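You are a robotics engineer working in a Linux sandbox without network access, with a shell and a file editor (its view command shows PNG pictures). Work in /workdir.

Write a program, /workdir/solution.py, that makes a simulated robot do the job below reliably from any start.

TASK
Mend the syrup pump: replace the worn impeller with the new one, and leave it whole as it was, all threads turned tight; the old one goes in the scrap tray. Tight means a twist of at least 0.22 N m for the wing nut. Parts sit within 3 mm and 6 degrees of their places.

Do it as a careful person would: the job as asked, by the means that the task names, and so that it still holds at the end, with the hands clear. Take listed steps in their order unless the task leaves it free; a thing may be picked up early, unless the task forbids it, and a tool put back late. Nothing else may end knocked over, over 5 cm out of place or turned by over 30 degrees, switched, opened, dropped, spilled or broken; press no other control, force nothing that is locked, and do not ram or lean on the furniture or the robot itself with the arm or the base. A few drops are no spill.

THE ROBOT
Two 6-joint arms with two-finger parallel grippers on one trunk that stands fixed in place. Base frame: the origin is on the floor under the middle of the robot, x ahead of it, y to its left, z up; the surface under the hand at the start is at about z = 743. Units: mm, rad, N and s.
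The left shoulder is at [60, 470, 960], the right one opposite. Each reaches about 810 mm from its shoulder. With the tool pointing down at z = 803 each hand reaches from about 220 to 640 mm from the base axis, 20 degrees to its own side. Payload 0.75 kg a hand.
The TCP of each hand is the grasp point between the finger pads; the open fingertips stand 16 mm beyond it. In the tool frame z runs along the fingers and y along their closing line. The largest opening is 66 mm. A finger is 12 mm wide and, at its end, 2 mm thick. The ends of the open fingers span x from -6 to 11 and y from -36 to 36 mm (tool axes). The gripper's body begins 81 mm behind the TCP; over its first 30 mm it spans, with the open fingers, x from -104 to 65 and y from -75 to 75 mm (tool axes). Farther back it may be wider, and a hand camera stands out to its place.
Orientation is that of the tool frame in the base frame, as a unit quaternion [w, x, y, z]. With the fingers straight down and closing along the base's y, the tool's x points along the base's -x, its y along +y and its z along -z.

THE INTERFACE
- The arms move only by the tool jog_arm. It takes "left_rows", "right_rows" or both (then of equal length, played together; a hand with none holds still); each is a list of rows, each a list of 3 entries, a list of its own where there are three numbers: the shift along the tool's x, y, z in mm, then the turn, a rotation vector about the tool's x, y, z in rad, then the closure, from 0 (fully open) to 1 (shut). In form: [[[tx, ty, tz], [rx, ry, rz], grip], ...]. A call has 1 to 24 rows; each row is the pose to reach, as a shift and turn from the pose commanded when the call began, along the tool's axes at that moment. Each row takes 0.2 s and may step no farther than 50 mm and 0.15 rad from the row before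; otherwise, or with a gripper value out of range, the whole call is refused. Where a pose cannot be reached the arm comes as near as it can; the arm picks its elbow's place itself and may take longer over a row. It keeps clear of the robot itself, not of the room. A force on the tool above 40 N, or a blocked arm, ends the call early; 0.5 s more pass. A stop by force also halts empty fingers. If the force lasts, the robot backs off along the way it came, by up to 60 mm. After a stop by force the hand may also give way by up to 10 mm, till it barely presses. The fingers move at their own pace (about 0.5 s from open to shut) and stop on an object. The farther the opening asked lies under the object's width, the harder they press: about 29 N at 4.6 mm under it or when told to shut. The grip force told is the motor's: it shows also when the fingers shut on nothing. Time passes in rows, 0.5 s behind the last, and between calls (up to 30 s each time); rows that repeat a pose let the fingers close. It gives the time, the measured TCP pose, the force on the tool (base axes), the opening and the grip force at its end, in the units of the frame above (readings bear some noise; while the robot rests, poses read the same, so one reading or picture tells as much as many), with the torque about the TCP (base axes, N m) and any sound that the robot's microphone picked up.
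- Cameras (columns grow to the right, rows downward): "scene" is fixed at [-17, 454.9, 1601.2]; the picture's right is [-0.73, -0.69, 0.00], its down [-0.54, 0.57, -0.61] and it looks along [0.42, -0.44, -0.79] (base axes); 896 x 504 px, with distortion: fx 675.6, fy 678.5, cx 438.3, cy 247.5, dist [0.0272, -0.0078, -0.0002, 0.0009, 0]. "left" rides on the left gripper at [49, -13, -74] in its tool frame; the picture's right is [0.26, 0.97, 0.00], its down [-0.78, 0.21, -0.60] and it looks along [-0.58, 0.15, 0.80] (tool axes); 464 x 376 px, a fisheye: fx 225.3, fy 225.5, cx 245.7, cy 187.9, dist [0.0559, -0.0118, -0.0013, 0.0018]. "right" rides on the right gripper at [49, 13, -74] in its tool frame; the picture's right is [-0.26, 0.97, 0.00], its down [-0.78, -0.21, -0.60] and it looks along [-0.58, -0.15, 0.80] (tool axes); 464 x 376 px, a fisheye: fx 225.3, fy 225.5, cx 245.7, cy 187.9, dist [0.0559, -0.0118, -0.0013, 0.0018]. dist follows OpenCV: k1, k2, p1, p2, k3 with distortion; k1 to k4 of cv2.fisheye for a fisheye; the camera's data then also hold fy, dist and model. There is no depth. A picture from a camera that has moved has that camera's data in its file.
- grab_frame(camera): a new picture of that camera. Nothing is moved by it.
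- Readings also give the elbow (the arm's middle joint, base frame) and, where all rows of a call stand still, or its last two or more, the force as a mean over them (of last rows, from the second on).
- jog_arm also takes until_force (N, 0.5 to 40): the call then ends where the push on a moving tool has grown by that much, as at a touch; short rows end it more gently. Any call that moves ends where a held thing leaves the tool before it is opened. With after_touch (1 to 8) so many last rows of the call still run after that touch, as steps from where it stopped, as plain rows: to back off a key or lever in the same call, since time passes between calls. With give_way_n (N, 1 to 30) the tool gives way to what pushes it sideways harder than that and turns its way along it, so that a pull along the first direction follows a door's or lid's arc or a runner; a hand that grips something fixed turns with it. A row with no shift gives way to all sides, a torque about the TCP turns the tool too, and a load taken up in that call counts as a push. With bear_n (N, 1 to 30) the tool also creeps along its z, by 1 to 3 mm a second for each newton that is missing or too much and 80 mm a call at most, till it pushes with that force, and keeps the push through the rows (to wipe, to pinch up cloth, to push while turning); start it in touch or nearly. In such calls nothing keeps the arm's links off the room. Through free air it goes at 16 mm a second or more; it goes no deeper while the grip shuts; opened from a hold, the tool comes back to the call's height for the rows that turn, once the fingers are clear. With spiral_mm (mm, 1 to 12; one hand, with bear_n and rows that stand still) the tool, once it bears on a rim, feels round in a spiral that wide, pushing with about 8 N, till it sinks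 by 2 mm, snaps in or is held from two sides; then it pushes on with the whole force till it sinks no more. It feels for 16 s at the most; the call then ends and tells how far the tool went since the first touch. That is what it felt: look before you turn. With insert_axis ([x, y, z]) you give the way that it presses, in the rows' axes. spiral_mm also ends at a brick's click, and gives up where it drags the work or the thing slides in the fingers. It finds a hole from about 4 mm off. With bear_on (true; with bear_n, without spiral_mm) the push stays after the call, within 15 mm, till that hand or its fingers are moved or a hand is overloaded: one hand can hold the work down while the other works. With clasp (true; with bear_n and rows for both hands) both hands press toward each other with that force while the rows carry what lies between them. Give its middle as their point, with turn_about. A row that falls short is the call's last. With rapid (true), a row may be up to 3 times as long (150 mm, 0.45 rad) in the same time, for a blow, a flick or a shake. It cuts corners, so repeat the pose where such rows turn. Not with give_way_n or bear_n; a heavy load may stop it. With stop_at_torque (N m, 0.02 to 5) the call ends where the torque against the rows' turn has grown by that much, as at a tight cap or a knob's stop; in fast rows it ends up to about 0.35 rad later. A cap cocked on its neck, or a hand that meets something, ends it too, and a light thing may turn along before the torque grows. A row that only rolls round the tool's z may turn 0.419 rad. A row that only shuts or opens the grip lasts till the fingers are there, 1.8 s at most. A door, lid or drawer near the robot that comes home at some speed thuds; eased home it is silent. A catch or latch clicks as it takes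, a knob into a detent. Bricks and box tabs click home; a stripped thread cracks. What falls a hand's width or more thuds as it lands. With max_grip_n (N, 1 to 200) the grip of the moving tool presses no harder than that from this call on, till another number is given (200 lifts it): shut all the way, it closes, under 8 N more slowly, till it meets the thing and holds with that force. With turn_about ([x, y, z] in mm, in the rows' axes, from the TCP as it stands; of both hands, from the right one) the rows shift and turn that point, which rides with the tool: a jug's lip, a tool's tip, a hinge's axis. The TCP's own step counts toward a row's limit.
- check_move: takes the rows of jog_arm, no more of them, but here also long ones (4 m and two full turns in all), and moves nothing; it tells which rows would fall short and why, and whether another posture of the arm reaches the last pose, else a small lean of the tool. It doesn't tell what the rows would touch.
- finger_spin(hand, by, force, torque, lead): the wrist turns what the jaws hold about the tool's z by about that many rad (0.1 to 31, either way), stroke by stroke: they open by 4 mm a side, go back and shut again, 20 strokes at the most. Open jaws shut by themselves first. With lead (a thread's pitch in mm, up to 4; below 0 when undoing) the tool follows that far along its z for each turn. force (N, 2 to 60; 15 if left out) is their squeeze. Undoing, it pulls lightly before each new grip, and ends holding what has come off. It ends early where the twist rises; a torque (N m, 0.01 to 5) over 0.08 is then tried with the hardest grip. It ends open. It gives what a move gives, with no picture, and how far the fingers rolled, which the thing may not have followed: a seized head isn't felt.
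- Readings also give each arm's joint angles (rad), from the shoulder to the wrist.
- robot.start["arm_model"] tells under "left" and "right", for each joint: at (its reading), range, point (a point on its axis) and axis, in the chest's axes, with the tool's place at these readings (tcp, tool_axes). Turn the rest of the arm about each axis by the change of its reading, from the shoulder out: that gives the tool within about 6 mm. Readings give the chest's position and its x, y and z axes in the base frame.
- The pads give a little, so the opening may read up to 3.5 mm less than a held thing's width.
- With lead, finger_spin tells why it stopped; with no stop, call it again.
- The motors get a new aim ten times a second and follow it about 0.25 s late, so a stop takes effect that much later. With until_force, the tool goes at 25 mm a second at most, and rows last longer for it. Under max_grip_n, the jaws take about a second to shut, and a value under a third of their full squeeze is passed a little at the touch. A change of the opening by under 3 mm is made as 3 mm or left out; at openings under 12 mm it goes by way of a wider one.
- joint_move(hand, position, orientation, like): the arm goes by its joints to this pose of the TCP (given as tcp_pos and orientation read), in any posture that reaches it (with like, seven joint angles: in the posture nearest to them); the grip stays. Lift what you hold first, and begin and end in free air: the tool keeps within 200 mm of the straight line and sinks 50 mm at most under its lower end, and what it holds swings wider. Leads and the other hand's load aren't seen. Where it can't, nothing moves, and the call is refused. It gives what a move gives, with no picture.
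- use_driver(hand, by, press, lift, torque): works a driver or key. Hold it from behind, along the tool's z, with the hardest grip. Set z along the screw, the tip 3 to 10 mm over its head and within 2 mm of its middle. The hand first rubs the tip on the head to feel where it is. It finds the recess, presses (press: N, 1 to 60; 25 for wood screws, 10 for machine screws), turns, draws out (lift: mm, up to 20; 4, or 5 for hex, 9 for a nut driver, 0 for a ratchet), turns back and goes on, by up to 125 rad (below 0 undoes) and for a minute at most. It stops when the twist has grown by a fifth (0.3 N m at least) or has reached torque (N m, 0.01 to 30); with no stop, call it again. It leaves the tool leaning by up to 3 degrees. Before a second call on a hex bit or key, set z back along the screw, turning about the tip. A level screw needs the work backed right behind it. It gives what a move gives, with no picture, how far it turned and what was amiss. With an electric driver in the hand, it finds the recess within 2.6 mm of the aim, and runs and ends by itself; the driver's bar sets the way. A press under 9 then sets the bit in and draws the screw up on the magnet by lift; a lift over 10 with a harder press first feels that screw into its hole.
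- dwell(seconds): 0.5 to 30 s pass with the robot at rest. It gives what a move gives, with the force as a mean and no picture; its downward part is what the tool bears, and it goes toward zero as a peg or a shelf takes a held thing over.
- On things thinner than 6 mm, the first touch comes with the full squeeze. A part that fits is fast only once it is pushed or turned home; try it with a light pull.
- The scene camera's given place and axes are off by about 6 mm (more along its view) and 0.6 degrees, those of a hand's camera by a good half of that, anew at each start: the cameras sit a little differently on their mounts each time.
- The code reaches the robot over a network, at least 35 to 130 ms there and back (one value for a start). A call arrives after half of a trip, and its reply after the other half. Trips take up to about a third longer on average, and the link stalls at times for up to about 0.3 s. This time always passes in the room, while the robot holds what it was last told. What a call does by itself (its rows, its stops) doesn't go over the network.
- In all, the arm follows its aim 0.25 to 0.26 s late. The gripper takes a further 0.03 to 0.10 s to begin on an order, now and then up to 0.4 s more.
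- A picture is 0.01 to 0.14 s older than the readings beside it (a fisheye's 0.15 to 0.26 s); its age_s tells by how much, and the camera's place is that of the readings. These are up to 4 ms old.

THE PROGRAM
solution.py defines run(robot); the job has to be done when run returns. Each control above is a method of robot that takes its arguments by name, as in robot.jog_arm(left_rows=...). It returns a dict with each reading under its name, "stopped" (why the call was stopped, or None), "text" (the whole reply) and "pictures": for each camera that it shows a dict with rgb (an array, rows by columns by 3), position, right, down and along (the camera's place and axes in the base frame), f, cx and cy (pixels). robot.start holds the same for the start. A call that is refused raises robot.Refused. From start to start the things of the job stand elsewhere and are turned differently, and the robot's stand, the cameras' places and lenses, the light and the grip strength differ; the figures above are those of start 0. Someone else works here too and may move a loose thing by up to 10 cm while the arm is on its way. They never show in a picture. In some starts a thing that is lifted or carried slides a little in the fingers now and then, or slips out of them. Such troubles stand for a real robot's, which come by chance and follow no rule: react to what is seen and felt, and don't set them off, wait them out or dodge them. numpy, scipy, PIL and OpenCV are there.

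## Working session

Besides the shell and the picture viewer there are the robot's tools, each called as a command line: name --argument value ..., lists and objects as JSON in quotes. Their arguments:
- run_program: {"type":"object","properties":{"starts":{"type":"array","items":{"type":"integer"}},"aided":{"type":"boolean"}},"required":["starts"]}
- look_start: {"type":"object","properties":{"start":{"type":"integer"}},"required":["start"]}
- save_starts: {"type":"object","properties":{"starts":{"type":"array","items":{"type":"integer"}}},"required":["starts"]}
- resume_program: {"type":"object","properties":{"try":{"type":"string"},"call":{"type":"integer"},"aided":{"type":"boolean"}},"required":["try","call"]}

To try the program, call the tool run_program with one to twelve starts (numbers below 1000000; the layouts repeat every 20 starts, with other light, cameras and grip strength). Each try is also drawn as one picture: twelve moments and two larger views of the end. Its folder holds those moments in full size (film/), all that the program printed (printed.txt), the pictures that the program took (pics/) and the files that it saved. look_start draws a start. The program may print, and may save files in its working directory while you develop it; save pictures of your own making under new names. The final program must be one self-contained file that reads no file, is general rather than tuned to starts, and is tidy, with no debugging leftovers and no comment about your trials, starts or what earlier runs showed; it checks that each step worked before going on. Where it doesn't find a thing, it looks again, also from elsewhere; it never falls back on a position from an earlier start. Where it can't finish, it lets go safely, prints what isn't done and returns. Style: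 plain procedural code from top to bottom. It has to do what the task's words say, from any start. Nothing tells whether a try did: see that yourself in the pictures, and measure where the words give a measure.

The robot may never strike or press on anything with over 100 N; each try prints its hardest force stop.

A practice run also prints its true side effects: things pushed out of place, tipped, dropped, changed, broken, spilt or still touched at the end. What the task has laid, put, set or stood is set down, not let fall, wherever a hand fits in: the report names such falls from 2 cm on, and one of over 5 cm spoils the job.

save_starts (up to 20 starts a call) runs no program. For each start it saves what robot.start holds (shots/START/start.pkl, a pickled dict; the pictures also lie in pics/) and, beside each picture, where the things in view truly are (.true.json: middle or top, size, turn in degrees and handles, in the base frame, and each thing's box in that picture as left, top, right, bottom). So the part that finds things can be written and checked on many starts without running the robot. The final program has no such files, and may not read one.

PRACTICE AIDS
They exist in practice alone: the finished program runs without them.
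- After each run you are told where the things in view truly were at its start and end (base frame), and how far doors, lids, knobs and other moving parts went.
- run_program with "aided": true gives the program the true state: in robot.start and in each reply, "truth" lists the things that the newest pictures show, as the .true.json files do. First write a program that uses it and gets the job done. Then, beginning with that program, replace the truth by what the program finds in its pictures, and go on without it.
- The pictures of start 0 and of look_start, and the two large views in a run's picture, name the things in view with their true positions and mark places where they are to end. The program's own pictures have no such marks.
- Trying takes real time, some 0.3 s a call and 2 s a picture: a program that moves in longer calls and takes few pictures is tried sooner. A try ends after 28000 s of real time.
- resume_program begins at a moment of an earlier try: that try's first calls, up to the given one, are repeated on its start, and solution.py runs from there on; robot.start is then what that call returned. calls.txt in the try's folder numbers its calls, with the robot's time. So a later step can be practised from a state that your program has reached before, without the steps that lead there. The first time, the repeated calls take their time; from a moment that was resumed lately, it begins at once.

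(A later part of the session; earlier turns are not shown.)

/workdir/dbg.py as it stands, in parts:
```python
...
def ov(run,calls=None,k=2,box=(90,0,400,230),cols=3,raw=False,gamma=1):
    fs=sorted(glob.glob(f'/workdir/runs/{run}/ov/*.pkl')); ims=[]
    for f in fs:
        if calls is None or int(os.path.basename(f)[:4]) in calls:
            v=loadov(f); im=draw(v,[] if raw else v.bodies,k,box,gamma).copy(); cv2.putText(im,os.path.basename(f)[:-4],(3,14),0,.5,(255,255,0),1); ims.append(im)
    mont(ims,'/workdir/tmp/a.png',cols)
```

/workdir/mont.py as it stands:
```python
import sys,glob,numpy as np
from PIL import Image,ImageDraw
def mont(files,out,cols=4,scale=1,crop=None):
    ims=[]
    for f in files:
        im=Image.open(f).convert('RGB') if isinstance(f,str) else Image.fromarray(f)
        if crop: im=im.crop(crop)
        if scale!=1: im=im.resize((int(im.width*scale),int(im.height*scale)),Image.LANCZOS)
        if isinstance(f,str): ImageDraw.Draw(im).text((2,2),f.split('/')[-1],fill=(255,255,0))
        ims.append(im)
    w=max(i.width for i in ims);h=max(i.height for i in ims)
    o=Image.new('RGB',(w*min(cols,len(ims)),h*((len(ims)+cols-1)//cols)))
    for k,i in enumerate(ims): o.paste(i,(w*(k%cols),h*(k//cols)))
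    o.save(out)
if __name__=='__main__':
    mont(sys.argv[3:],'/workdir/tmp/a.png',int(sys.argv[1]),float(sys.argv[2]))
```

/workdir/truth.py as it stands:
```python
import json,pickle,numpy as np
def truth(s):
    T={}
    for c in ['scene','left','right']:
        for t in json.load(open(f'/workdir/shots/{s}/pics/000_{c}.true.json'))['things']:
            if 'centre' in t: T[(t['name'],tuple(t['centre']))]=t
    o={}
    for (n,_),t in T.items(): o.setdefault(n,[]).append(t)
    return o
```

```bash
cd /workdir && cat src/c_vision.py src/d_motion.py
```

```text
# ---------------------------------------------------------------- reading pictures

def make_view(picture, cast=None):
    """A picture with its lens, its gradients and how gold, blue and red each pixel is."""
    fisheye = picture.get("model") == "fisheye"
    dist = list(picture.get("dist", [0.0] * 5))
    u, _, v = np.linalg.svd(np.c_[picture["right"], picture["down"], picture["along"]])
    camera = shift(*picture["position"])
    camera[:3, :3] = u @ v
    rgb = picture["rgb"].astype(np.float32)
    lab = cv2.GaussianBlur(cv2.cvtColor(rgb / 255, cv2.COLOR_RGB2Lab), (0, 0), 0.7)
    dx, dy = cv2.Sobel(lab, -1, 1, 0) / 8, cv2.Sobel(lab, -1, 0, 1) / 8
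    level = np.log(cv2.GaussianBlur(rgb, (0, 0), 0.6) + 12)
    if cast is None:
        chroma = (level - level[..., 1:2])[lab[..., 0] > np.median(lab[..., 0])]
        cast = np.median(chroma[np.ptp(chroma, axis=1) < 0.4], axis=0)
    r, g, b = np.moveaxis(level - cast, 2, 0)
    return SimpleNamespace(
        rgb=rgb, camera=camera, fisheye=fisheye, cast=cast, dx=dx, dy=dy, light=lab[..., 0], blockers=[],
        lens=[*(dist[3::-1] if fisheye else [dist[4], dist[1], dist[0]]), 1.0],
        focal=np.array([picture["f"], picture.get("fy", picture["f"])]),
        centre=np.array([picture["cx"], picture["cy"]]),
        grain=max(0.9, 2.2 * float(np.median(norm(dx)))),
        gold=ramp(g - b, 0.15, 0.4) * ramp(r - g, -0.12, 0.0) * ramp(g - b - 0.7 * (r - g), -0.05, 0.1),
        blue=ramp(b - r, 0.2, 0.45),
        red=ramp(r - g, 0.35, 0.6) * ramp(0.7 * (r - g) - (g - b), -0.05, 0.1))


def ramp(values, low, high):
    return np.clip((values - low) / (high - low), 0, 1)


def hidden(view, points, bodies):
    """Which points lie outside the picture or behind one of the (shape, pose) bodies."""
    pixels = project(view, apply(inv(view.camera), points))
    lost = (pixels < 2).any(1) | (pixels > np.array(view.light.shape[::-1]) - 3).any(1)
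    if view.fisheye:
        lost |= norm(pixels - view.centre) > 1.1 * view.focal[0]
    for shape, pose in [*bodies, *view.blockers]:
        eye = apply(inv(pose), view.camera[:3, 3])
        sight = (apply(inv(pose), points) - eye).astype(np.float32)
        for faces in shape.planes:
            rest = np.flatnonzero(~lost)
            rate = sight[rest] @ faces[:, :3].T.astype(np.float32) + 1e-6
            cut = -(faces[:, :3] @ eye + faces[:, 3] + 0.15).astype(np.float32) / rate
            enter = np.where(rate < 0, cut, 0).max(1, initial=0)
            lost[rest] = enter < np.where(rate > 0, cut, 1).min(1, initial=1)
    return lost


def outline(view, shape, pose, others=()):
    """The edge samples of a shape that show in the view."""
    edges = shape.edges
    sight = apply(inv(pose), view.camera[:3, 3]) - edges[:, :3]
    first, second = (edges[:, 6:9] * sight).sum(1) > 0, (edges[:, 9:] * sight).sum(1) > 0
    sharp = (edges[:, 6:9] * edges[:, 9:]).sum(1) < 0.5
    edges = edges[(first != second) | (first & sharp)]
    return edges[~hidden(view, apply(pose, edges[:, :3]), [(shape, pose), *others])]


def nearest_edges(view, edges, pose, reach):
    """For each sample: the normal in the picture, the best edge along it and whether there is one."""
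    local = inv(view.camera) @ pose
    pixels = project(view, apply(local, edges[:, :3]))
    along = unit(project(view, apply(local, edges[:, :3] + 0.1 * edges[:, 3:6])) - pixels)
    normal = along[:, ::-1] * [-1, 1]
    steps = np.arange(-reach - 0.5, reach + 0.6, 0.5)
    line = pixels[:, None] + normal[:, None] * steps[:, None]
    dx, dy = sample(view.dx, line), sample(view.dy, line)
    across = cv2.blur(norm(dx * normal[:, None, :1] + dy * normal[:, None, 1:]), (3, 1))
    askew = norm(dx * along[:, None, :1] + dy * along[:, None, 1:])[:, 1:-1]
    before, here, after = across[:, :-2], across[:, 1:-1], across[:, 2:]
    peak = (here > before) & (here >= after) & (here > view.grain) & (askew < 0.6 * here)
    merit = peak * np.sqrt(here) * np.exp(-(steps[1:-1] / reach) ** 2)
    offset = steps[1:-1] + 0.25 * (after - before) / np.maximum(2 * here - before - after, 1e-6)
    best = offset[np.arange(len(edges)), merit.argmax(1)]
    return normal, pixels + normal * best[:, None], merit.max(1) > 0


def fit_outline(view, sights, spread, reaches, start=None, noise=1.2):
    """Fit parameters, zero give or take spread, so that outlines lie on the picture's edges.

    sights holds (edge samples, function from parameters to their pose) pairs.
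    Gives the parameters, the share of samples that lie on an edge, and their information.
    """
    spread = np.asarray(spread, float)
    x = np.zeros(len(spread)) if start is None else np.array(start, float)
    sights = [(edges, pose_at) for edges, pose_at in sights if len(edges)]
    if sum(len(edges) for edges, _ in sights) < 12:
        return x, 0.0, np.zeros((len(x), len(x)))
    to_camera = inv(view.camera)

    def pixels(y):
        return np.vstack([project(view, apply(to_camera @ pose_at(y), e[:, :3])) for e, pose_at in sights])

    for reach in reaches:
        matches = [nearest_edges(view, edges, pose_at(x), reach) for edges, pose_at in sights]
        normal, goal, found = (np.concatenate(column) for column in zip(*matches))
        now = pixels(x)
        miss = ((now - goal) * normal).sum(1)
        slope = np.stack([((pixels(x + d) - now) * normal).sum(1) for d in np.diag(spread / 100)], 1) * 100
        step = np.zeros(len(x))
        for _ in range(4):
            weight = found / (1 + ((miss + slope @ step) * 3 / reach) ** 2) ** 2 / noise ** 2
            info = slope.T @ (slope * weight[:, None])
            step = -np.linalg.solve(info + np.eye(len(x)), slope.T @ (weight * miss) + x / spread)
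        x = x + step * spread
    share = np.mean(found * np.exp(-((miss + slope @ step) / 0.9) ** 2))
    return x, share, info / np.outer(spread, spread)


def fit_shape(view, shape, pose, spread, reaches=(4, 3, 2, 2), others=(), tries=1):
    """Refine a shape's pose from a few starts. Gives the pose, the share on edges and the information."""
    random = np.random.default_rng(0)
    sights = [(outline(view, shape, pose, others), lambda x: pose @ to_pose(x))]
    starts = [random.normal(0, 0.8, 6) * spread * (k > 0) for k in range(tries)]
    x = max((fit_outline(view, sights, spread, reaches, s) for s in starts), key=lambda fit: fit[1])[0]
    sights = [(outline(view, shape, pose @ to_pose(x), others), sights[0][1])]
    x, share, info = fit_outline(view, sights, spread, (2, 2, 1.5), x)
    return pose @ to_pose(x), share, info


def sized(pose, scale):
    return pose @ np.diag([scale, scale, scale, 1.0])


def standing(place):
    return shift(*place[:3]) @ turn(z=place[3])


def pump_merit(view, places, scale=1.0):
    """How well the picture's colours match the shut pump at each (x, y, z, yaw) place."""
    cos, sin = np.cos(places[:, 3:]), np.sin(places[:, 3:])

    def colour(image, points):
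        x, y, z = np.asarray(points, float).T * scale
        world = places[:, None, :3] + np.stack([cos * x - sin * y, sin * x + cos * y, 0 * cos + z], -1)
        return sample(image, project(view, apply(inv(view.camera), world))).mean(1)

    size = 8 * view.focal[0] / norm(view.camera[:3, 3] - places[:, :3].mean(0))
    gold = np.sqrt(cv2.GaussianBlur(view.gold, (0, 0), size))
    blue = cv2.GaussianBlur(view.blue, (0, 0), size / 2)
    nuts = np.array([colour(gold, [apply(stud, [0, 0, 11])]) for stud in STUDS])
    disc = lathe([(34, 0)], 9)
    return (nuts.mean(0) + nuts.min(0) - colour(gold, disc) - colour(blue, disc)
            + 0.5 * colour(blue, grid([95, 120, 145], [-15, 15], [-65]))
            - 0.3 * colour(blue, [(130, -62, -73), (130, 62, -73), (205, 0, -73)]))


# ---------------------------------------------------------------- the arms

def pointing(point, heading, lean=(0.0, 0.0)):
    """A tool pose with the fingers down and the hand camera looking toward the heading."""
    return shift(*point) @ turn(*lean[:2]) @ turn(z=heading) @ turn(y=np.pi)


def bearing(arm, point):
    return np.arctan2(point[1] - arm.shoulder[1], point[0] - arm.shoulder[0])


def stretch(arm, point):
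    return norm(point[:2] - arm.shoulder[:2])


def to_polar(arm, pose):
    """Bearing, stretch, height, lean about x and y, and wrist roll of a tool pose."""
    point, back = pose[:3, 3], -pose[:3, 2]
    lean = unit(np.cross(UP, back)) * np.arctan2(norm(back[:2]), back[2])
    heading = yaw_of(turn(*-lean) @ pose @ turn(y=np.pi))
    return np.r_[bearing(arm, point), stretch(arm, point), point[2], lean[:2], wrap(heading - bearing(arm, point))]


def from_polar(arm, polar):
    point = arm.shoulder[:2] + polar[1] * np.array([np.cos(polar[0]), np.sin(polar[0])])
    return pointing([*point, polar[2]], polar[0] + polar[5], polar[3:5])


def forward(arm, angles):
    """The tool's pose at these joint angles, and its Jacobian."""
    model, pose, points, axes = arm.model, arm.chest, [], []
    for j, angle in zip(JOINTS, angles):
        point, axis = np.array(model["point"][j]), unit(np.array(model["axis"][j]))
        points.append(apply(pose, point))
        axes.append(pose[:3, :3] @ axis)
        pose = pose @ shift(*point) @ turn(*axis * (angle - model["at"][j])) @ shift(*-point)
    pose = pose @ shift(*model["tcp"]) @ arm.tool_turn
    return pose, np.c_[np.cross(axes, pose[:3, 3] - points), 200 * np.array(axes)].T


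def gap(pose, goal):
    """Shift and turn from a pose to a goal in base axes, the turn as an arc of 200 mm radius."""
    return np.r_[goal[:3, 3] - pose[:3, 3], 200 * to_six(goal @ inv(pose))[3:]]


def joints_for(arm, pose):
    """Joint angles, elbow up, that put the tool at this pose."""
    polar = to_polar(arm, pose)
    way = np.sign(arm.model["axis"][0][2])
    angles = np.array([way * polar[0], 0.2, 1.8, 0.0, 1.1, -way * polar[5]])
    for _ in range(30):
        now, jacobian = forward(arm, angles)
        miss = gap(now, pose)
        if norm(miss) < 0.01:
            break
        angles += np.clip(np.linalg.solve(jacobian.T @ jacobian + 25 * np.eye(6), jacobian.T @ miss), -0.4, 0.4)
    return angles


def read_pose(job, arm):
    w, x, y, z = job.reading[arm.name + "_orientation"]
    return shift(*job.reading[arm.name + "_tcp_pos"]) @ turn(*Rotation.from_quat([x, y, z, w]).as_rotvec())


def read_joints(job, arm):
    return np.array(job.reading[arm.name + "_joint angles"])[JOINTS]


def opening(job, arm):
    return job.reading[arm.name + "_grip_width"]


def joint_error(arm, angles, offsets):
    """What takes a pose as read to the pose as it truly is."""
    return forward(arm, angles + offsets)[0] @ inv(forward(arm, angles)[0])


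def tool_pose(job, arm):
    return arm.trim @ joint_error(arm, read_joints(job, arm), arm.offsets) @ read_pose(job, arm)


def as_read(arm, pose):
    """What the readings will tell when the tool truly is at this pose."""
    pose = inv(arm.trim) @ pose
    return joint_error(arm, joints_for(arm, pose), -arm.offsets) @ pose


def make_arm(job, name):
    model = job.reading["arm_model"][name]
    chest = shift(*job.reading["chest position"]) @ turn(*to_six_of_axes(job.reading["chest axes"]))
    arm = SimpleNamespace(
        name=name, model=model, chest=chest, tool_turn=turn(*to_six_of_axes(model["tool_axes"])),
        shoulder=apply(chest, model["point"][1]), offsets=np.zeros(6), trim=np.eye(4),
        width=66.0, cast=None, calibrated=False,
        drag=np.array([[-2, -14, -2, 0, -7, -5], [2, 5, 10, 5, 0, 3]]) / 1000)
    arm.aim = read_pose(job, arm)
    arm.given_mount = inv(arm.aim) @ make_view(job.reading["pictures"][name]).camera
    arm.mount = arm.given_mount
    return arm


def to_six_of_axes(axes):
    return Rotation.from_matrix(np.transpose(axes)).as_rotvec()


def call(job, control, **arguments):
    reply = getattr(job.robot, control)(**arguments)
    if "left_tcp_pos" in reply:
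        job.reading = reply
    return reply


def jog(job, arm, aims, **options):
    """Play commanded poses, one a row. Gives why the robot stopped early, if it did."""
    for k in range(0, len(aims), 24):
        steps = [to_six(inv(arm.aim) @ aim) for aim in aims[k:k + 24]]
        rows = [[s[:3].tolist(), s[3:].tolist(), float(np.clip(1 - arm.width / 66, 0, 1))] for s in steps]
        stopped = call(job, "jog_arm", **{arm.name + "_rows": rows}, **options)["stopped"]
        arm.aim = read_pose(job, arm) if stopped else aims[k:k + 24][-1]
        if stopped:
            return stopped
    return None


def path(arm, start, end, step=30.0):
    """Poses from start to end, swung round the shoulder and clear of the wrist's end stop."""
    a, b = to_polar(arm, start), to_polar(arm, end)
    d = b - a
    length = norm(d[:3] * [max(a[1], b[1]), 1, 1])
    count = int(max(length / step, (abs(d[0] + d[5]) + norm(d[3:5])) / 0.14)) + 1
    return [from_polar(arm, a + d * (k + 1) / count) for k in range(count)]


def move(job, arm, *poses, step=30.0):
    """Go through these true poses."""
    aims = [arm.aim]
    for pose in poses:
        aims += path(arm, aims[-1], as_read(arm, pose), step)
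    return jog(job, arm, aims[1:])


def steer(job, arm, goal, free=True, step=4.0):
    """One short move to a true pose that makes up for the friction in each joint.

    A joint only moves once its command leads it by its drag, which is learnt in free air.
    Heavy joints that are nearly right stay put, and the wrist makes up for them.
    """
    before = read_pose(job, arm)
    jacobian = forward(arm, read_joints(job, arm))[1]
    weights = np.array([1, 1, 0.5, 0.1, 0.1, 0.3])
    miss = gap(tool_pose(job, arm), goal)
    moving = abs(np.linalg.solve(jacobian, miss)) > [0.003, 0.0015, 0.006, -1, -1, -1]
    need = np.zeros(6)
    need[moving] = np.linalg.lstsq(jacobian[:, moving] * weights[:, None], miss * weights, rcond=None)[0]
    moving &= abs(need) > 0.0008
    way = (need > 0).astype(int), np.arange(6)
    lead = np.linalg.solve(jacobian, gap(before, arm.aim))
    slack = np.where(moving, arm.drag[way], 0.5 * (lead + arm.drag.mean(0)) if free else lead) - lead
    angles = joints_for(arm, arm.aim)
    count = int(norm(miss * [1, 1, 1, 0.2, 0.2, 0.2]) / step) + 1
    stopped = jog(job, arm, [joint_error(arm, angles, slack + need * (k + 1) / count) @ arm.aim for k in range(count)])
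    if free and not stopped:
        after = read_pose(job, arm)
        lead = np.linalg.solve(jacobian, gap(after, arm.aim))
        learnt = arm.drag[way] + 0.6 * (lead - arm.drag[way])
        arm.drag[way] = np.clip(np.where(moving, learnt, arm.drag[way]), -0.04, 0.03)
    return stopped


def settle(job, arm, goal, across=0.5, along=1.0, tries=8):
    """Steer till the tool is at the goal. Gives whether it got there."""
    for k in range(tries + 1):
        miss = gap(tool_pose(job, arm), goal)
        if (norm(miss[:2]) < across and abs(miss[2]) < along and norm(miss[3:]) < 4) or k == tries:
            note("settle", k, miss.round(1))
            return k < tries
        if steer(job, arm, goal, step=6.0):
            return False


def set_opening(job, arm, width, **options):
    arm.width = width
    jog(job, arm, [arm.aim], **options)
    return opening(job, arm)


def park(job, arm):
    move(job, arm, pointing(arm.shoulder + [270, 60 * SIDE[arm.name], 90], 0.0), step=40)
```

```bash
cd /workdir && cat src/e_calibrate.py src/f_work.py src/z_debug.py harness.py dbg.py build.py solution.py
```

```text
# ---------------------------------------------------------------- looking and calibrating

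def finger_poses(width):
    return [np.diag([1.0, side, 1.0, 1.0]) @ shift(y=width / 2) for side in (1, -1)]


def look(job, arm):
    """A new view from the arm's camera, placed where that camera truly is."""
    picture = call(job, "grab_frame", camera=arm.name)["pictures"][arm.name]
    view = make_view(picture, arm.cast)
    view.arm, view.joints, view.width = arm, read_joints(job, arm), opening(job, arm)
    view.read = view.camera @ inv(arm.given_mount)
    place_view(view)
    return view


def place_view(view):
    arm = view.arm
    view.tool = arm.trim @ joint_error(arm, view.joints, arm.offsets) @ view.read
    view.camera = view.tool @ arm.mount
    view.blockers = [(FINGER_BULK, view.tool @ pose) for pose in finger_poses(view.width - 1)]


def calibrate_mount(job, arm):
    """Find how the camera sits on the hand, from the outline of the fingers."""
    spread = np.array([3, 3, 4, 0.005, 0.005, 0.005])
    random = np.random.default_rng(0)
    total, weighted, good = np.diag(spread ** -2.0), np.zeros(6), 0
    for width in (30, 66, 40, 55, 20, 66):
        set_opening(job, arm, width)
        view = look(job, arm)
        view.camera, view.blockers = arm.given_mount, []
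        sights = []
        for pose in finger_poses(view.width):
            edges = outline(view, FINGER, pose)
            tip = edges[:, 2] > 15
            edges = edges[(edges[:, 2] > -22) & (tip | ((edges[:, 0] > 0) == (abs(edges[:, 4]) > 0.2)))]
            sights.append((edges, lambda x, pose=pose: view.camera @ to_pose(x) @ inv(view.camera) @ pose))
        x, share, info = max((fit_outline(view, sights, spread, (20, 12, 8, 4, 2, 2), random.normal(0, spread), 0.5)
                              for _ in range(15)), key=lambda fit: fit[1])
        note("mount", arm.name, x, share)
        if share > 0.55:
            total, weighted, good = total + info, weighted + (info + np.diag(spread ** -2.0)) @ x, good + 1
        if good == 2:
            arm.mount = arm.given_mount @ inv(to_pose(np.linalg.solve(total, weighted)))
            return
    raise Failed("the %s camera doesn't show its fingers" % arm.name)


def adjust(job):
    """Solve for the pump's pose and scale and the arms' joint offsets over all sightings."""
    spread = np.radians([1.5, 0.5, 0.5, 3, 3, 3])
    slack = np.diag([0.5, 0.5, 0.5, 0.003, 0.003, 0.003]) ** 2
    roots = [np.linalg.cholesky(inv(inv(v.info + np.eye(6) * 1e-3) + slack)).T for v in job.sightings]

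    def misses(x):
        found = [x[5:11] / spread, x[11:] / spread, [(x[4] - 1) / 0.04]]
        for view, root in zip(job.sightings, roots):
            offsets = x[5:11] if view.arm is job.arms[0] else x[11:]
            camera = joint_error(view.arm, view.joints, offsets) @ view.read @ view.arm.mount
            seen = view.pump.copy()
            seen[:3, 3] *= x[4]
            found.append(root @ to_six(inv(standing(x)) @ camera @ seen))
        return np.concatenate(found)

    start = np.r_[job.pump[:3, 3], yaw_of(job.pump), job.scale, job.arms[0].offsets, job.arms[1].offsets]
    x = least_squares(misses, start, loss="soft_l1", x_scale=np.r_[5, 5, 5, [0.02] * 14], max_nfev=25).x
    job.scale, job.pump = x[4], sized(standing(x), x[4])
    job.arms[0].offsets, job.arms[1].offsets = x[5:11], x[11:]
    job.table = x[2] + TABLE_Z * x[4]


def sight_pump(job, arm, rough):
    """Look at the shut pump and add what is seen to the calibration."""
    view = look(job, arm)
    guess = job.pump
    if rough:
        near = np.arange(-48, 49, 4)
        places = grid(near, near, [-24, -12, 0, 12, 24], np.arange(-0.2, 0.21, 0.05)) + np.r_[guess[:3, 3], yaw_of(guess)]
        guess = sized(standing(places[pump_merit(view, places, job.scale).argmax()]), job.scale)
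    spread = np.array([2, 2, 6, 0.05, 0.05, 0.03]) if rough else np.array([3, 3, 3, 0.015, 0.015, 0.015])
    pose, share, view.info = fit_shape(view, SHUT_PUMP, guess, spread, (8, 6, 4, 3, 2), tries=30 if rough else 10)
    note("sight", arm.name, share, to_six(inv(job.pump) @ pose))
    show(view, [(SHUT_PUMP, pose)])
    if share < 0.38:
        return False
    view.pump = sized(inv(view.camera) @ pose, 1 / job.scale)
    view.pump[:3, 3] /= job.scale
    job.sightings.append(view)
    adjust(job)
    if arm.cast is None:
        arm.cast = grey_of(view, pose)
    return True


def grey_of(view, pump):
    """The camera's colour cast, from the bare metal of the cover."""
    pixels = project(view, apply(inv(view.camera) @ pump, lathe([(30, 0), (36, 0), (8, 24)])))
    level = np.log(sample(view.rgb, pixels[None])[0] + 12)
    level = level[level.max(1) <= max(np.log(250), np.percentile(level.max(1), 20))]
    return np.median(level - level[:, 1:2], axis=0)


def within_reach(arm, point, reach=585.0):
    """The point, drawn in toward the shoulder till a hand pointing down gets there."""
    most = np.sqrt(reach ** 2 - (point[2] + 200 - arm.shoulder[2]) ** 2)
    share = np.clip(stretch(arm, point), 200, most) / stretch(arm, point)
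    return np.r_[arm.shoulder[:2] + (point[:2] - arm.shoulder[:2]) * share, point[2]]


def viewpoint(arm, point, height, back, roll=0.0):
    """A tool pose above a point and short of it, from which the hand camera sees it."""
    heading = bearing(arm, point) + roll
    stand = within_reach(arm, point + [-back * np.cos(heading), -back * np.sin(heading), height])
    ahead = point - stand + [30 * np.cos(heading), 30 * np.sin(heading), 0]
    return pointing(stand, np.arctan2(ahead[1], ahead[0]))


def calibrate(job, arm):
    """Circle the shut pump to learn where it stands and how the arm's readings are off."""
    seen = 0
    for height, back, roll in ((130, 40, 0), (100, 30, 1.2), (60, 20, 0.5), (50, 110, 0), (100, 30, -1.2), (60, 20, -0.4)):
        move(job, arm, viewpoint(arm, job.pump[:3, 3], height if seen else 130, back, roll))
        if not arm.calibrated:
            calibrate_mount(job, arm)
            arm.calibrated = True
        seen += sight_pump(job, arm, seen < 2)
    return seen >= 4


def start_job(robot):
    job = SimpleNamespace(robot=robot, reading=robot.start, sightings=[], scale=1.0)
    job.arms = [make_arm(job, name) for name in SIDE]
    places = grid(np.arange(180, 600, 8), np.arange(-450, 450, 8), [845], np.arange(0, 6.28, 0.14))
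    merit = sum(pump_merit(make_view(p), places) for p in robot.start["pictures"].values())
    job.pump = standing(places[merit.argmax()])
    return job


# ---------------------------------------------------------------- locating parts

def upright(pose):
    return shift(*pose[:3, 3]) @ turn(z=yaw_of(pose))


def rigid(pose):
    return sized(pose, 1 / norm(pose[:3, 0]))


def anchor(job, arm, shape, others=()):
    """Look at the pump, and trim the arm's pose so that it agrees with what is seen."""
    arm.trim = np.eye(4)
    view = look(job, arm)
    pose, share, _ = fit_shape(view, shape, job.pump, [1.5, 1.5, 1.5, 0.005, 0.005, 0.008], others=others, tries=6)
    note("anchor", share, to_six(inv(job.pump) @ pose))
    if share > 0.3:
        arm.trim = job.pump @ inv(pose)
        place_view(view)
    return view


def nut_on_stud(job, view, stud):
    """The pose of the nut on this stud, or None."""
    seat = job.pump @ stud
    wings = grid([-17, -14, -11, 11, 14, 17], [0], [14, 17])
    poses = [seat @ shift(z=z) @ turn(z=a) for a in np.arange(0, np.pi, 0.08) for z in (1, 5)]
    gold = sample(view.gold, np.array([project(view, apply(inv(view.camera) @ pose, wings)) for pose in poses])).mean(1)
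    pose, share, _ = fit_shape(view, NUT, poses[gold.argmax()], [0.3, 0.3, 2, 0.003, 0.003, 0.12], (3, 2, 2),
                               [(SHUT_PUMP, job.pump)], 8)
    note("nut", gold.max(), share, to_six(inv(seat) @ pose))
    show(view, [(SHUT_PUMP, job.pump), (NUT, pose)])
    return pose if gold.max() > 0.5 else None


def height_of(job, arm):
    return tool_pose(job, arm)[2, 3]


def lower(job, arm, goal, press=4.0, beyond=6.0):
    """Go down toward a pose till something bears the tool. Gives how far above the pose it stays."""
    level = height_of(job, arm) - goal[2, 3]
    while level > -beyond - press:
        level -= 2.5
        steer(job, arm, shift(z=level) @ goal, free=False)
        note("lower", level, gap(goal, tool_pose(job, arm)).round(1), job.reading[arm.name + "_ft_force"])
        if height_of(job, arm) - goal[2, 3] > level + press:
            break
    return height_of(job, arm) - goal[2, 3]


def roll(job, arm, angle, rise=0.0, step=0.4):
    """Roll the wrist; a positive angle does a right-hand thread up."""
    count = int(abs(angle) / step) + 1
    shares = np.arange(1, count + 1) / count
    return jog(job, arm, [shift(z=rise * s) @ arm.aim @ turn(z=angle * s) for s in shares])


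def comes_up(job, arm):
    """Pull lightly on what is gripped. Gives whether it came along."""
    aim, start = arm.aim, tool_pose(job, arm)
    steer(job, arm, shift(z=7) @ start, free=False)
    note("pull", gap(start, tool_pose(job, arm)).round(1), job.reading[arm.name + "_ft_force"], opening(job, arm))
    if height_of(job, arm) - start[2, 3] > 3:
        return True
    jog(job, arm, [aim])
    return False


def note(*a):
    pass


def show(*a, **k):
    pass
"""dev wrapper: logs calls, notes, overlays and checkpoints"""
import os; os.environ['OMP_NUM_THREADS']='1'; os.environ['OPENBLAS_NUM_THREADS']='1'
import pickle,time,copy,traceback,numpy as np,cv2
import core,dbg
from PIL import Image
np.set_printoptions(precision=3,suppress=True,linewidth=220)
class Wrap:
    def __init__(s,robot,n0=0):
        s.r=robot; s.start=robot.start; s.Refused=robot.Refused; s.log=[('start',{},robot.start)]; s.n=n0; s.t=0
        s.f=open('notes.txt','w'); os.makedirs('ov',exist_ok=True); s.k=0
        core.note=s.note; core.show=s.show; core.checkpoint=s.checkpoint
    def __getattr__(s,n):
        def f(**k):
            try: r=getattr(s.r,n)(**k)
            except s.Refused as e: s.note('REFUSED',n,e); raise
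            s.n+=1; s.t=r.get('time_s',s.t); s.log.append((n,k,{a:b for a,b in r.items() if a!='pictures'}))
            extra={a:b for a,b in r.items() if b and not a.startswith(('left_','right_','chest')) and a not in('text','time_s','truth','pictures','taken') and 'joints allow' not in a}
            if extra: s.note('  >>',n,extra)
            return r
        return f
    def note(s,*a):
        print('[%d %.0fs]'%(s.n,s.t),*[('%.3f'%x if isinstance(x,(float,np.floating)) else x) for x in a],file=s.f,flush=True)
    def show(s,view,bodies,tag=''):
        s.k+=1; d={k:v for k,v in vars(view).items() if k in('camera','fisheye','cast','lens','focal','centre','tool','width','read','joints')}
        d['png']=cv2.imencode('.png',view.rgb.astype(np.uint8))[1]
        name=lambda sh:[k for k,v in vars(core).items() if v is sh][0]
        d['bodies']=[(name(sh),p) for sh,p in bodies]; d['blockers']=[(name(sh),p) for sh,p in view.blockers]; d['truth']=s.log[-1][2].get('truth')
        pickle.dump(d,open('ov/%04d_%03d%s.pkl'%(s.n,s.k,tag),'wb'))
    def checkpoint(s,job,name):
        r=job.robot; job.robot=None
        for v in job.sightings:
            for k in ('rgb','dx','dy','light','gold','blue','red','blockers'): vars(v).pop(k,None)
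        pickle.dump(job,open('ck_%d.pkl'%s.n,'wb')); job.robot=r; s.note('CHECKPOINT',name)
    def resume(s,run,n):
        job=pickle.load(open('/workdir/runs/%s/ck_%d.pkl'%(run,n),'rb')); job.robot=s; s.n=n; return job
    def close(s): pickle.dump(s.log,open('log.pkl','wb'))
def go(robot,fn):
    w=Wrap(robot)
    try: fn(w)
    except Exception: traceback.print_exc(); w.note(traceback.format_exc())
    finally: w.close()
import os; os.environ['OMP_NUM_THREADS']='1'; os.environ['OPENBLAS_NUM_THREADS']='1'
import pickle,time,glob,sys
from core import *
from mont import mont
from truth import truth
np.set_printoptions(precision=2,suppress=True,linewidth=200)
def draw(view,bodies,k=3,box=None,gamma=1,others=()):
    im=cv2.resize((255*(view.rgb/255)**gamma).astype(np.uint8),None,fx=k,fy=k,interpolation=cv2.INTER_CUBIC)
    for i,(shape,pose) in enumerate(bodies):
        e=outline(view,shape,pose,[b for j,b in enumerate(bodies) if j!=i]+list(others))
        if not len(e): continue
        uv=project(view,apply(inv(view.camera)@pose,e[:,:3])); n,q,ok=nearest_edges(view,e,pose,2)
        for u,o,qq in zip(uv,ok,q): cv2.circle(im,tuple((((u+.5)*k-.5)*16).astype(int)),14,(0,255,0) if o and norm(u-qq)<.7 else (255,0,0),-1,cv2.LINE_AA,4)
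    if box is not None:
        box=[max(0,int(b)) for b in box]; im=im[box[1]*k:box[3]*k,box[0]*k:box[2]*k]
    return im
def world(st):
    t=truth(st); s=(t['syrup pump'][0]['size'][0]+t['syrup pump'][0]['size'][1])/(160+227); c=np.mean([n['centre'] for n in t['wing nut']],0)
    return shift(c[0],c[1],t['syrup pump'][0]['foot_top_z'][0]+104*s)@turn(z=np.radians(t['syrup pump'][0]['yaw']+90)),s
import core
def loadov(f):
    d=pickle.load(open(f,'rb')); C=d['camera']; L=d['lens']
    v=make_view(dict(rgb=cv2.imdecode(d['png'],1),position=C[:3,3],right=C[:3,0],down=C[:3,1],along=C[:3,2],model='fisheye' if d['fisheye'] else 'radial',dist=L[3::-1] if d['fisheye'] else [L[2],L[1],0,0,L[0]],f=d['focal'][0],fy=d['focal'][1],cx=d['centre'][0],cy=d['centre'][1]),d['cast'])
    v.blockers=[(getattr(core,n),p) for n,p in d['blockers']]; v.bodies=[(getattr(core,n),p) for n,p in d['bodies']]; v.names=[n for n,p in d['bodies']]
    for k in ('tool','width','read','joints','truth'): setattr(v,k,d.get(k))
    return v
def ov(run,calls=None,k=2,box=(90,0,400,230),cols=3,raw=False,gamma=1):
    fs=sorted(glob.glob(f'/workdir/runs/{run}/ov/*.pkl')); ims=[]
    for f in fs:
        if calls is None or int(os.path.basename(f)[:4]) in calls:
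            v=loadov(f); im=draw(v,[] if raw else v.bodies,k,box,gamma).copy(); cv2.putText(im,os.path.basename(f)[:-4],(3,14),0,.5,(255,255,0),1); ims.append(im)
    mont(ims,'/workdir/tmp/a.png',cols)
import glob,sys
src=''.join(open(f).read() for f in sorted(glob.glob('/workdir/src/*.py')))
open('/workdir/core.py','w').write(src.rstrip()+'\n')
if 'final' in sys.argv: open('/workdir/solution.py','w').write(src.rstrip()+'\n')
import sys; sys.path.insert(0,'/workdir')
import harness
from core import *
def main(w):
    job=w.resume('005_start9',102); L,R=job.arms
    def rep(tag,seat):
        T=tool_pose(job,R); r=job.reading; w.note(tag,(T[:3,3]-seat[:3,3]).round(1),np.degrees(to_polar(R,T)[3:]).round(1),r['right_grip_width'],r['right_finger_force'],r['right_ft_force'],r['right_ft_torque'])
    set_opening(job,R,52); move(job,R,shift(z=60)@tool_pose(job,R))
    for k,spot in ((1,(330,-450)),(0,(330,-520)),(2,(330,-590))):
        seat=job.pump@STUDS[k]; p=seat[:3,3]; b=bearing(R,p); R.width=52
        move(job,R,pointing(p+[0,0,80],b),pointing(p+[0,0,50],b))
        v=anchor(job,R,SHUT_PUMP); n=nut_on_stud(job,v,STUDS[k])
        h=b+wrap(yaw_of(n)+np.pi/2-b+1.5,np.pi)-1.5
        move(job,R,pointing(p+[0,0,46],h))
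        v=anchor(job,R,SHUT_PUMP); n=nut_on_stud(job,v,STUDS[k])
        h+=wrap(yaw_of(n)+np.pi/2-h,np.pi); G=pointing([p[0],p[1],n[2,3]+21],h)
        for i in range(22):
            settle(job,R,G,1,1.5)
            if i%3==0: v=anchor(job,R,SHUT_PUMP); n=nut_on_stud(job,v,STUDS[k])
            set_opening(job,R,0); roll(job,R,-np.pi,.5); G=shift(z=.5)@G
            if i>3 and comes_up(job,R): break
            set_opening(job,R,50); roll(job,R,np.pi)
        rep('off %d'%i,seat)
        move(job,R,shift(z=50)@tool_pose(job,R),step=10); w.show(look(job,R),[]); rep('up',seat)
        R.trim=np.eye(4); q=np.r_[spot,job.table+8+21]; G=pointing(q,bearing(R,q))
        move(job,R,shift(z=160)@G,shift(z=15)@G); w.note('rest',lower(job,R,G)); w.show(look(job,R),[])
        set_opening(job,R,52); move(job,R,shift(z=50)@G); w.show(look(job,R),[]); move(job,R,shift(z=170)@G)
    w.checkpoint(job,'nuts off')
    p=job.pump[:3,3]; b=bearing(R,p); R.width=60
    for h,z,back in ((-1.5,50,20),(1.5,50,20),(0,40,110),(0,60,0)):
        move(job,R,viewpoint(R,p,z+15,back,h)); v=anchor(job,R,SHUT_PUMP); w.show(v,[(SHUT_PUMP,job.pump)])
    G=pointing(p+[0,0,21],b); settle(job,R,G,1,1); set_opening(job,R,0); rep('knob',job.pump); w.show(look(job,R),[])
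    for z in (6,12,18,24): steer(job,R,shift(z=z)@G,False); rep('lift',job.pump)
    move(job,R,shift(z=70)@G,step=10); w.show(look(job,R),[]); rep('up',job.pump)
    R.trim=np.eye(4); q=np.r_[440,-590,job.table+8+29]; G=pointing(q,bearing(R,q))
    move(job,R,shift(z=160)@G,shift(z=20)@G); w.note('rest',lower(job,R,G)); w.show(look(job,R),[])
    set_opening(job,R,60); move(job,R,shift(z=60)@G); w.show(look(job,R),[]); move(job,R,shift(z=170)@G)
    for h,z,back in ((-1.5,50,20),(1.5,50,20),(0,40,110),(0,30,30),(0,30,-40)):
        move(job,R,pointing(p+[-back*np.cos(b+h),-back*np.sin(b+h),z+15],b+h)); v=anchor(job,R,OPEN_PUMP); w.show(v,[(OPEN_PUMP,job.pump)])
    w.checkpoint(job,'open')
def run(robot): harness.go(robot,main)
```

```bash
cd /workdir && ls runs runs/006_start9 runs/006_start9/ov runs/006_start9/film; tail -50 runs/006_start9/calls.txt | cut -c1-200; nproc; free -g
```

```text
runs:
002_start1
003_start0
003_start16
003_start19
003_start3
004_start9
005_start9
006_start9

runs/006_start9:
calls.txt
ck_391.pkl
ck_428.pkl
film
film.png
log.pkl
notes.txt
ov
pics
printed.txt
solution.py

runs/006_start9/film:
00_25s.png
01_41s.png
02_103s.png
03_123s.png
04_154s.png
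05_184s.png
06_230s.png
07_271s.png
08_337s.png
09_394s.png
10_486s.png
11_565s.png

runs/006_start9/ov:
0106_001.pkl
0108_002.pkl
0117_003.pkl
0134_004.pkl
0155_005.pkl
0174_006.pkl
0189_007.pkl
0192_008.pkl
0195_009.pkl
0197_010.pkl
0203_011.pkl
0226_012.pkl
0247_013.pkl
0273_014.pkl
0286_015.pkl
0299_016.pkl
0302_017.pkl
0305_018.pkl
0307_019.pkl
0313_020.pkl
0326_021.pkl
0346_022.pkl
0368_023.pkl
0373_024.pkl
0387_025.pkl
0390_026.pkl
0393_027.pkl
0395_028.pkl
0397_029.pkl
0399_030.pkl
0405_031.pkl
0411_032.pkl
0414_033.pkl
0417_034.pkl
0420_035.pkl
0422_036.pkl
0424_037.pkl
0426_038.pkl
0428_039.pkl
379 501.6 s jog_arm
380 502.8 s jog_arm
381 504.0 s jog_arm
382 505.0 s jog_arm
383 506.1 s jog_arm
384 507.3 s jog_arm
385 508.5 s jog_arm
386 509.7 s jog_arm
387 509.8 s grab_frame
388 510.7 s jog_arm
389 511.6 s jog_arm
390 511.7 s grab_frame
391 513.1 s jog_arm
392 517.7 s jog_arm
393 517.8 s grab_frame
394 523.0 s jog_arm
395 523.1 s grab_frame
396 526.0 s jog_arm
397 526.0 s grab_frame
398 527.5 s jog_arm
399 527.5 s grab_frame
400 529.8 s jog_arm
401 530.6 s jog_arm
402 531.4 s jog_arm
403 532.1 s jog_arm
404 533.1 s jog_arm
405 533.2 s grab_frame
406 534.2 s jog_arm
407 535.5 s jog_arm
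408 536.9 s jog_arm
409 538.3 s jog_arm
410 539.5 s jog_arm
411 539.6 s grab_frame
412 541.0 s jog_arm
413 543.6 s jog_arm
414 543.7 s grab_frame
415 544.9 s jog_arm
416 548.9 s jog_arm
417 549.0 s grab_frame
418 550.4 s jog_arm
419 554.5 s jog_arm
420 554.6 s grab_frame
421 559.6 s jog_arm
422 559.7 s grab_frame
423 562.5 s jog_arm
424 562.6 s grab_frame
425 563.9 s jog_arm
426 563.9 s grab_frame
427 565.3 s jog_arm
428 565.3 s grab_frame
2
               total        used        free      shared  buff/cache   available
Mem:               3           0           3           0           0           3
Swap:              0           0           0
```

View /workdir/start0/pics/000_scene.png

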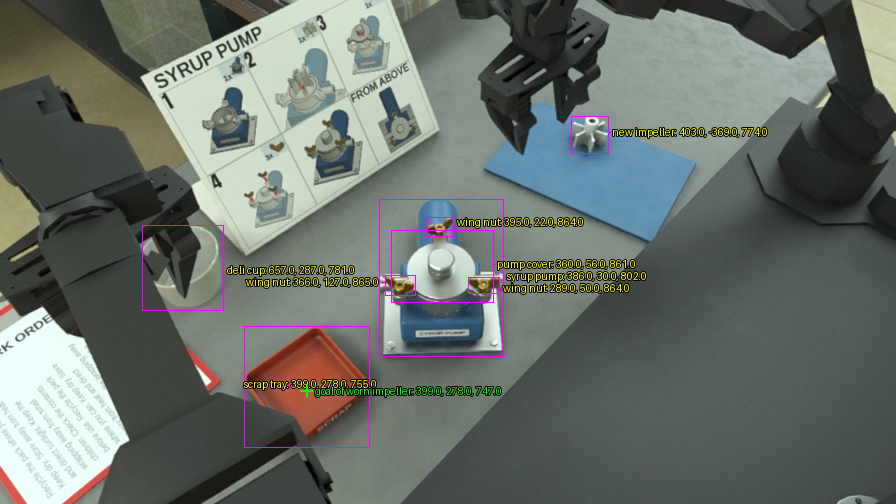

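View /workdir/runs/006_start9/film.png

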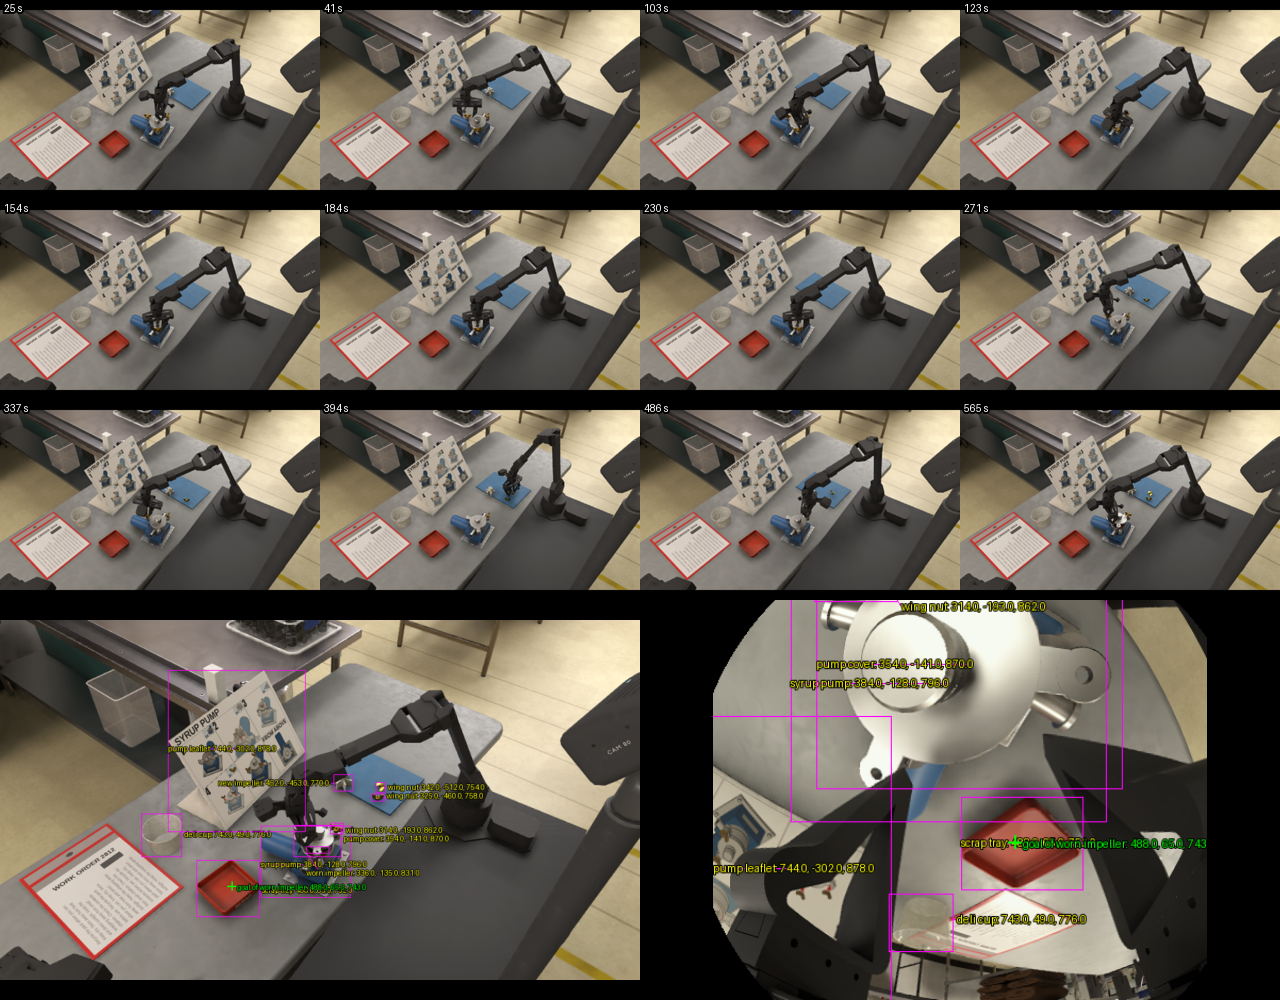

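```bash
cd /workdir && python3 -c "
from dbg import *
ov('006_start9',[106,108,117,134,189,192,195,197,203,299,302,305,387,390,393,405,411,414,417,420],k=1,box=(0,0,464,376),cols=4,raw=True)
"
```

```text
(no output)
```

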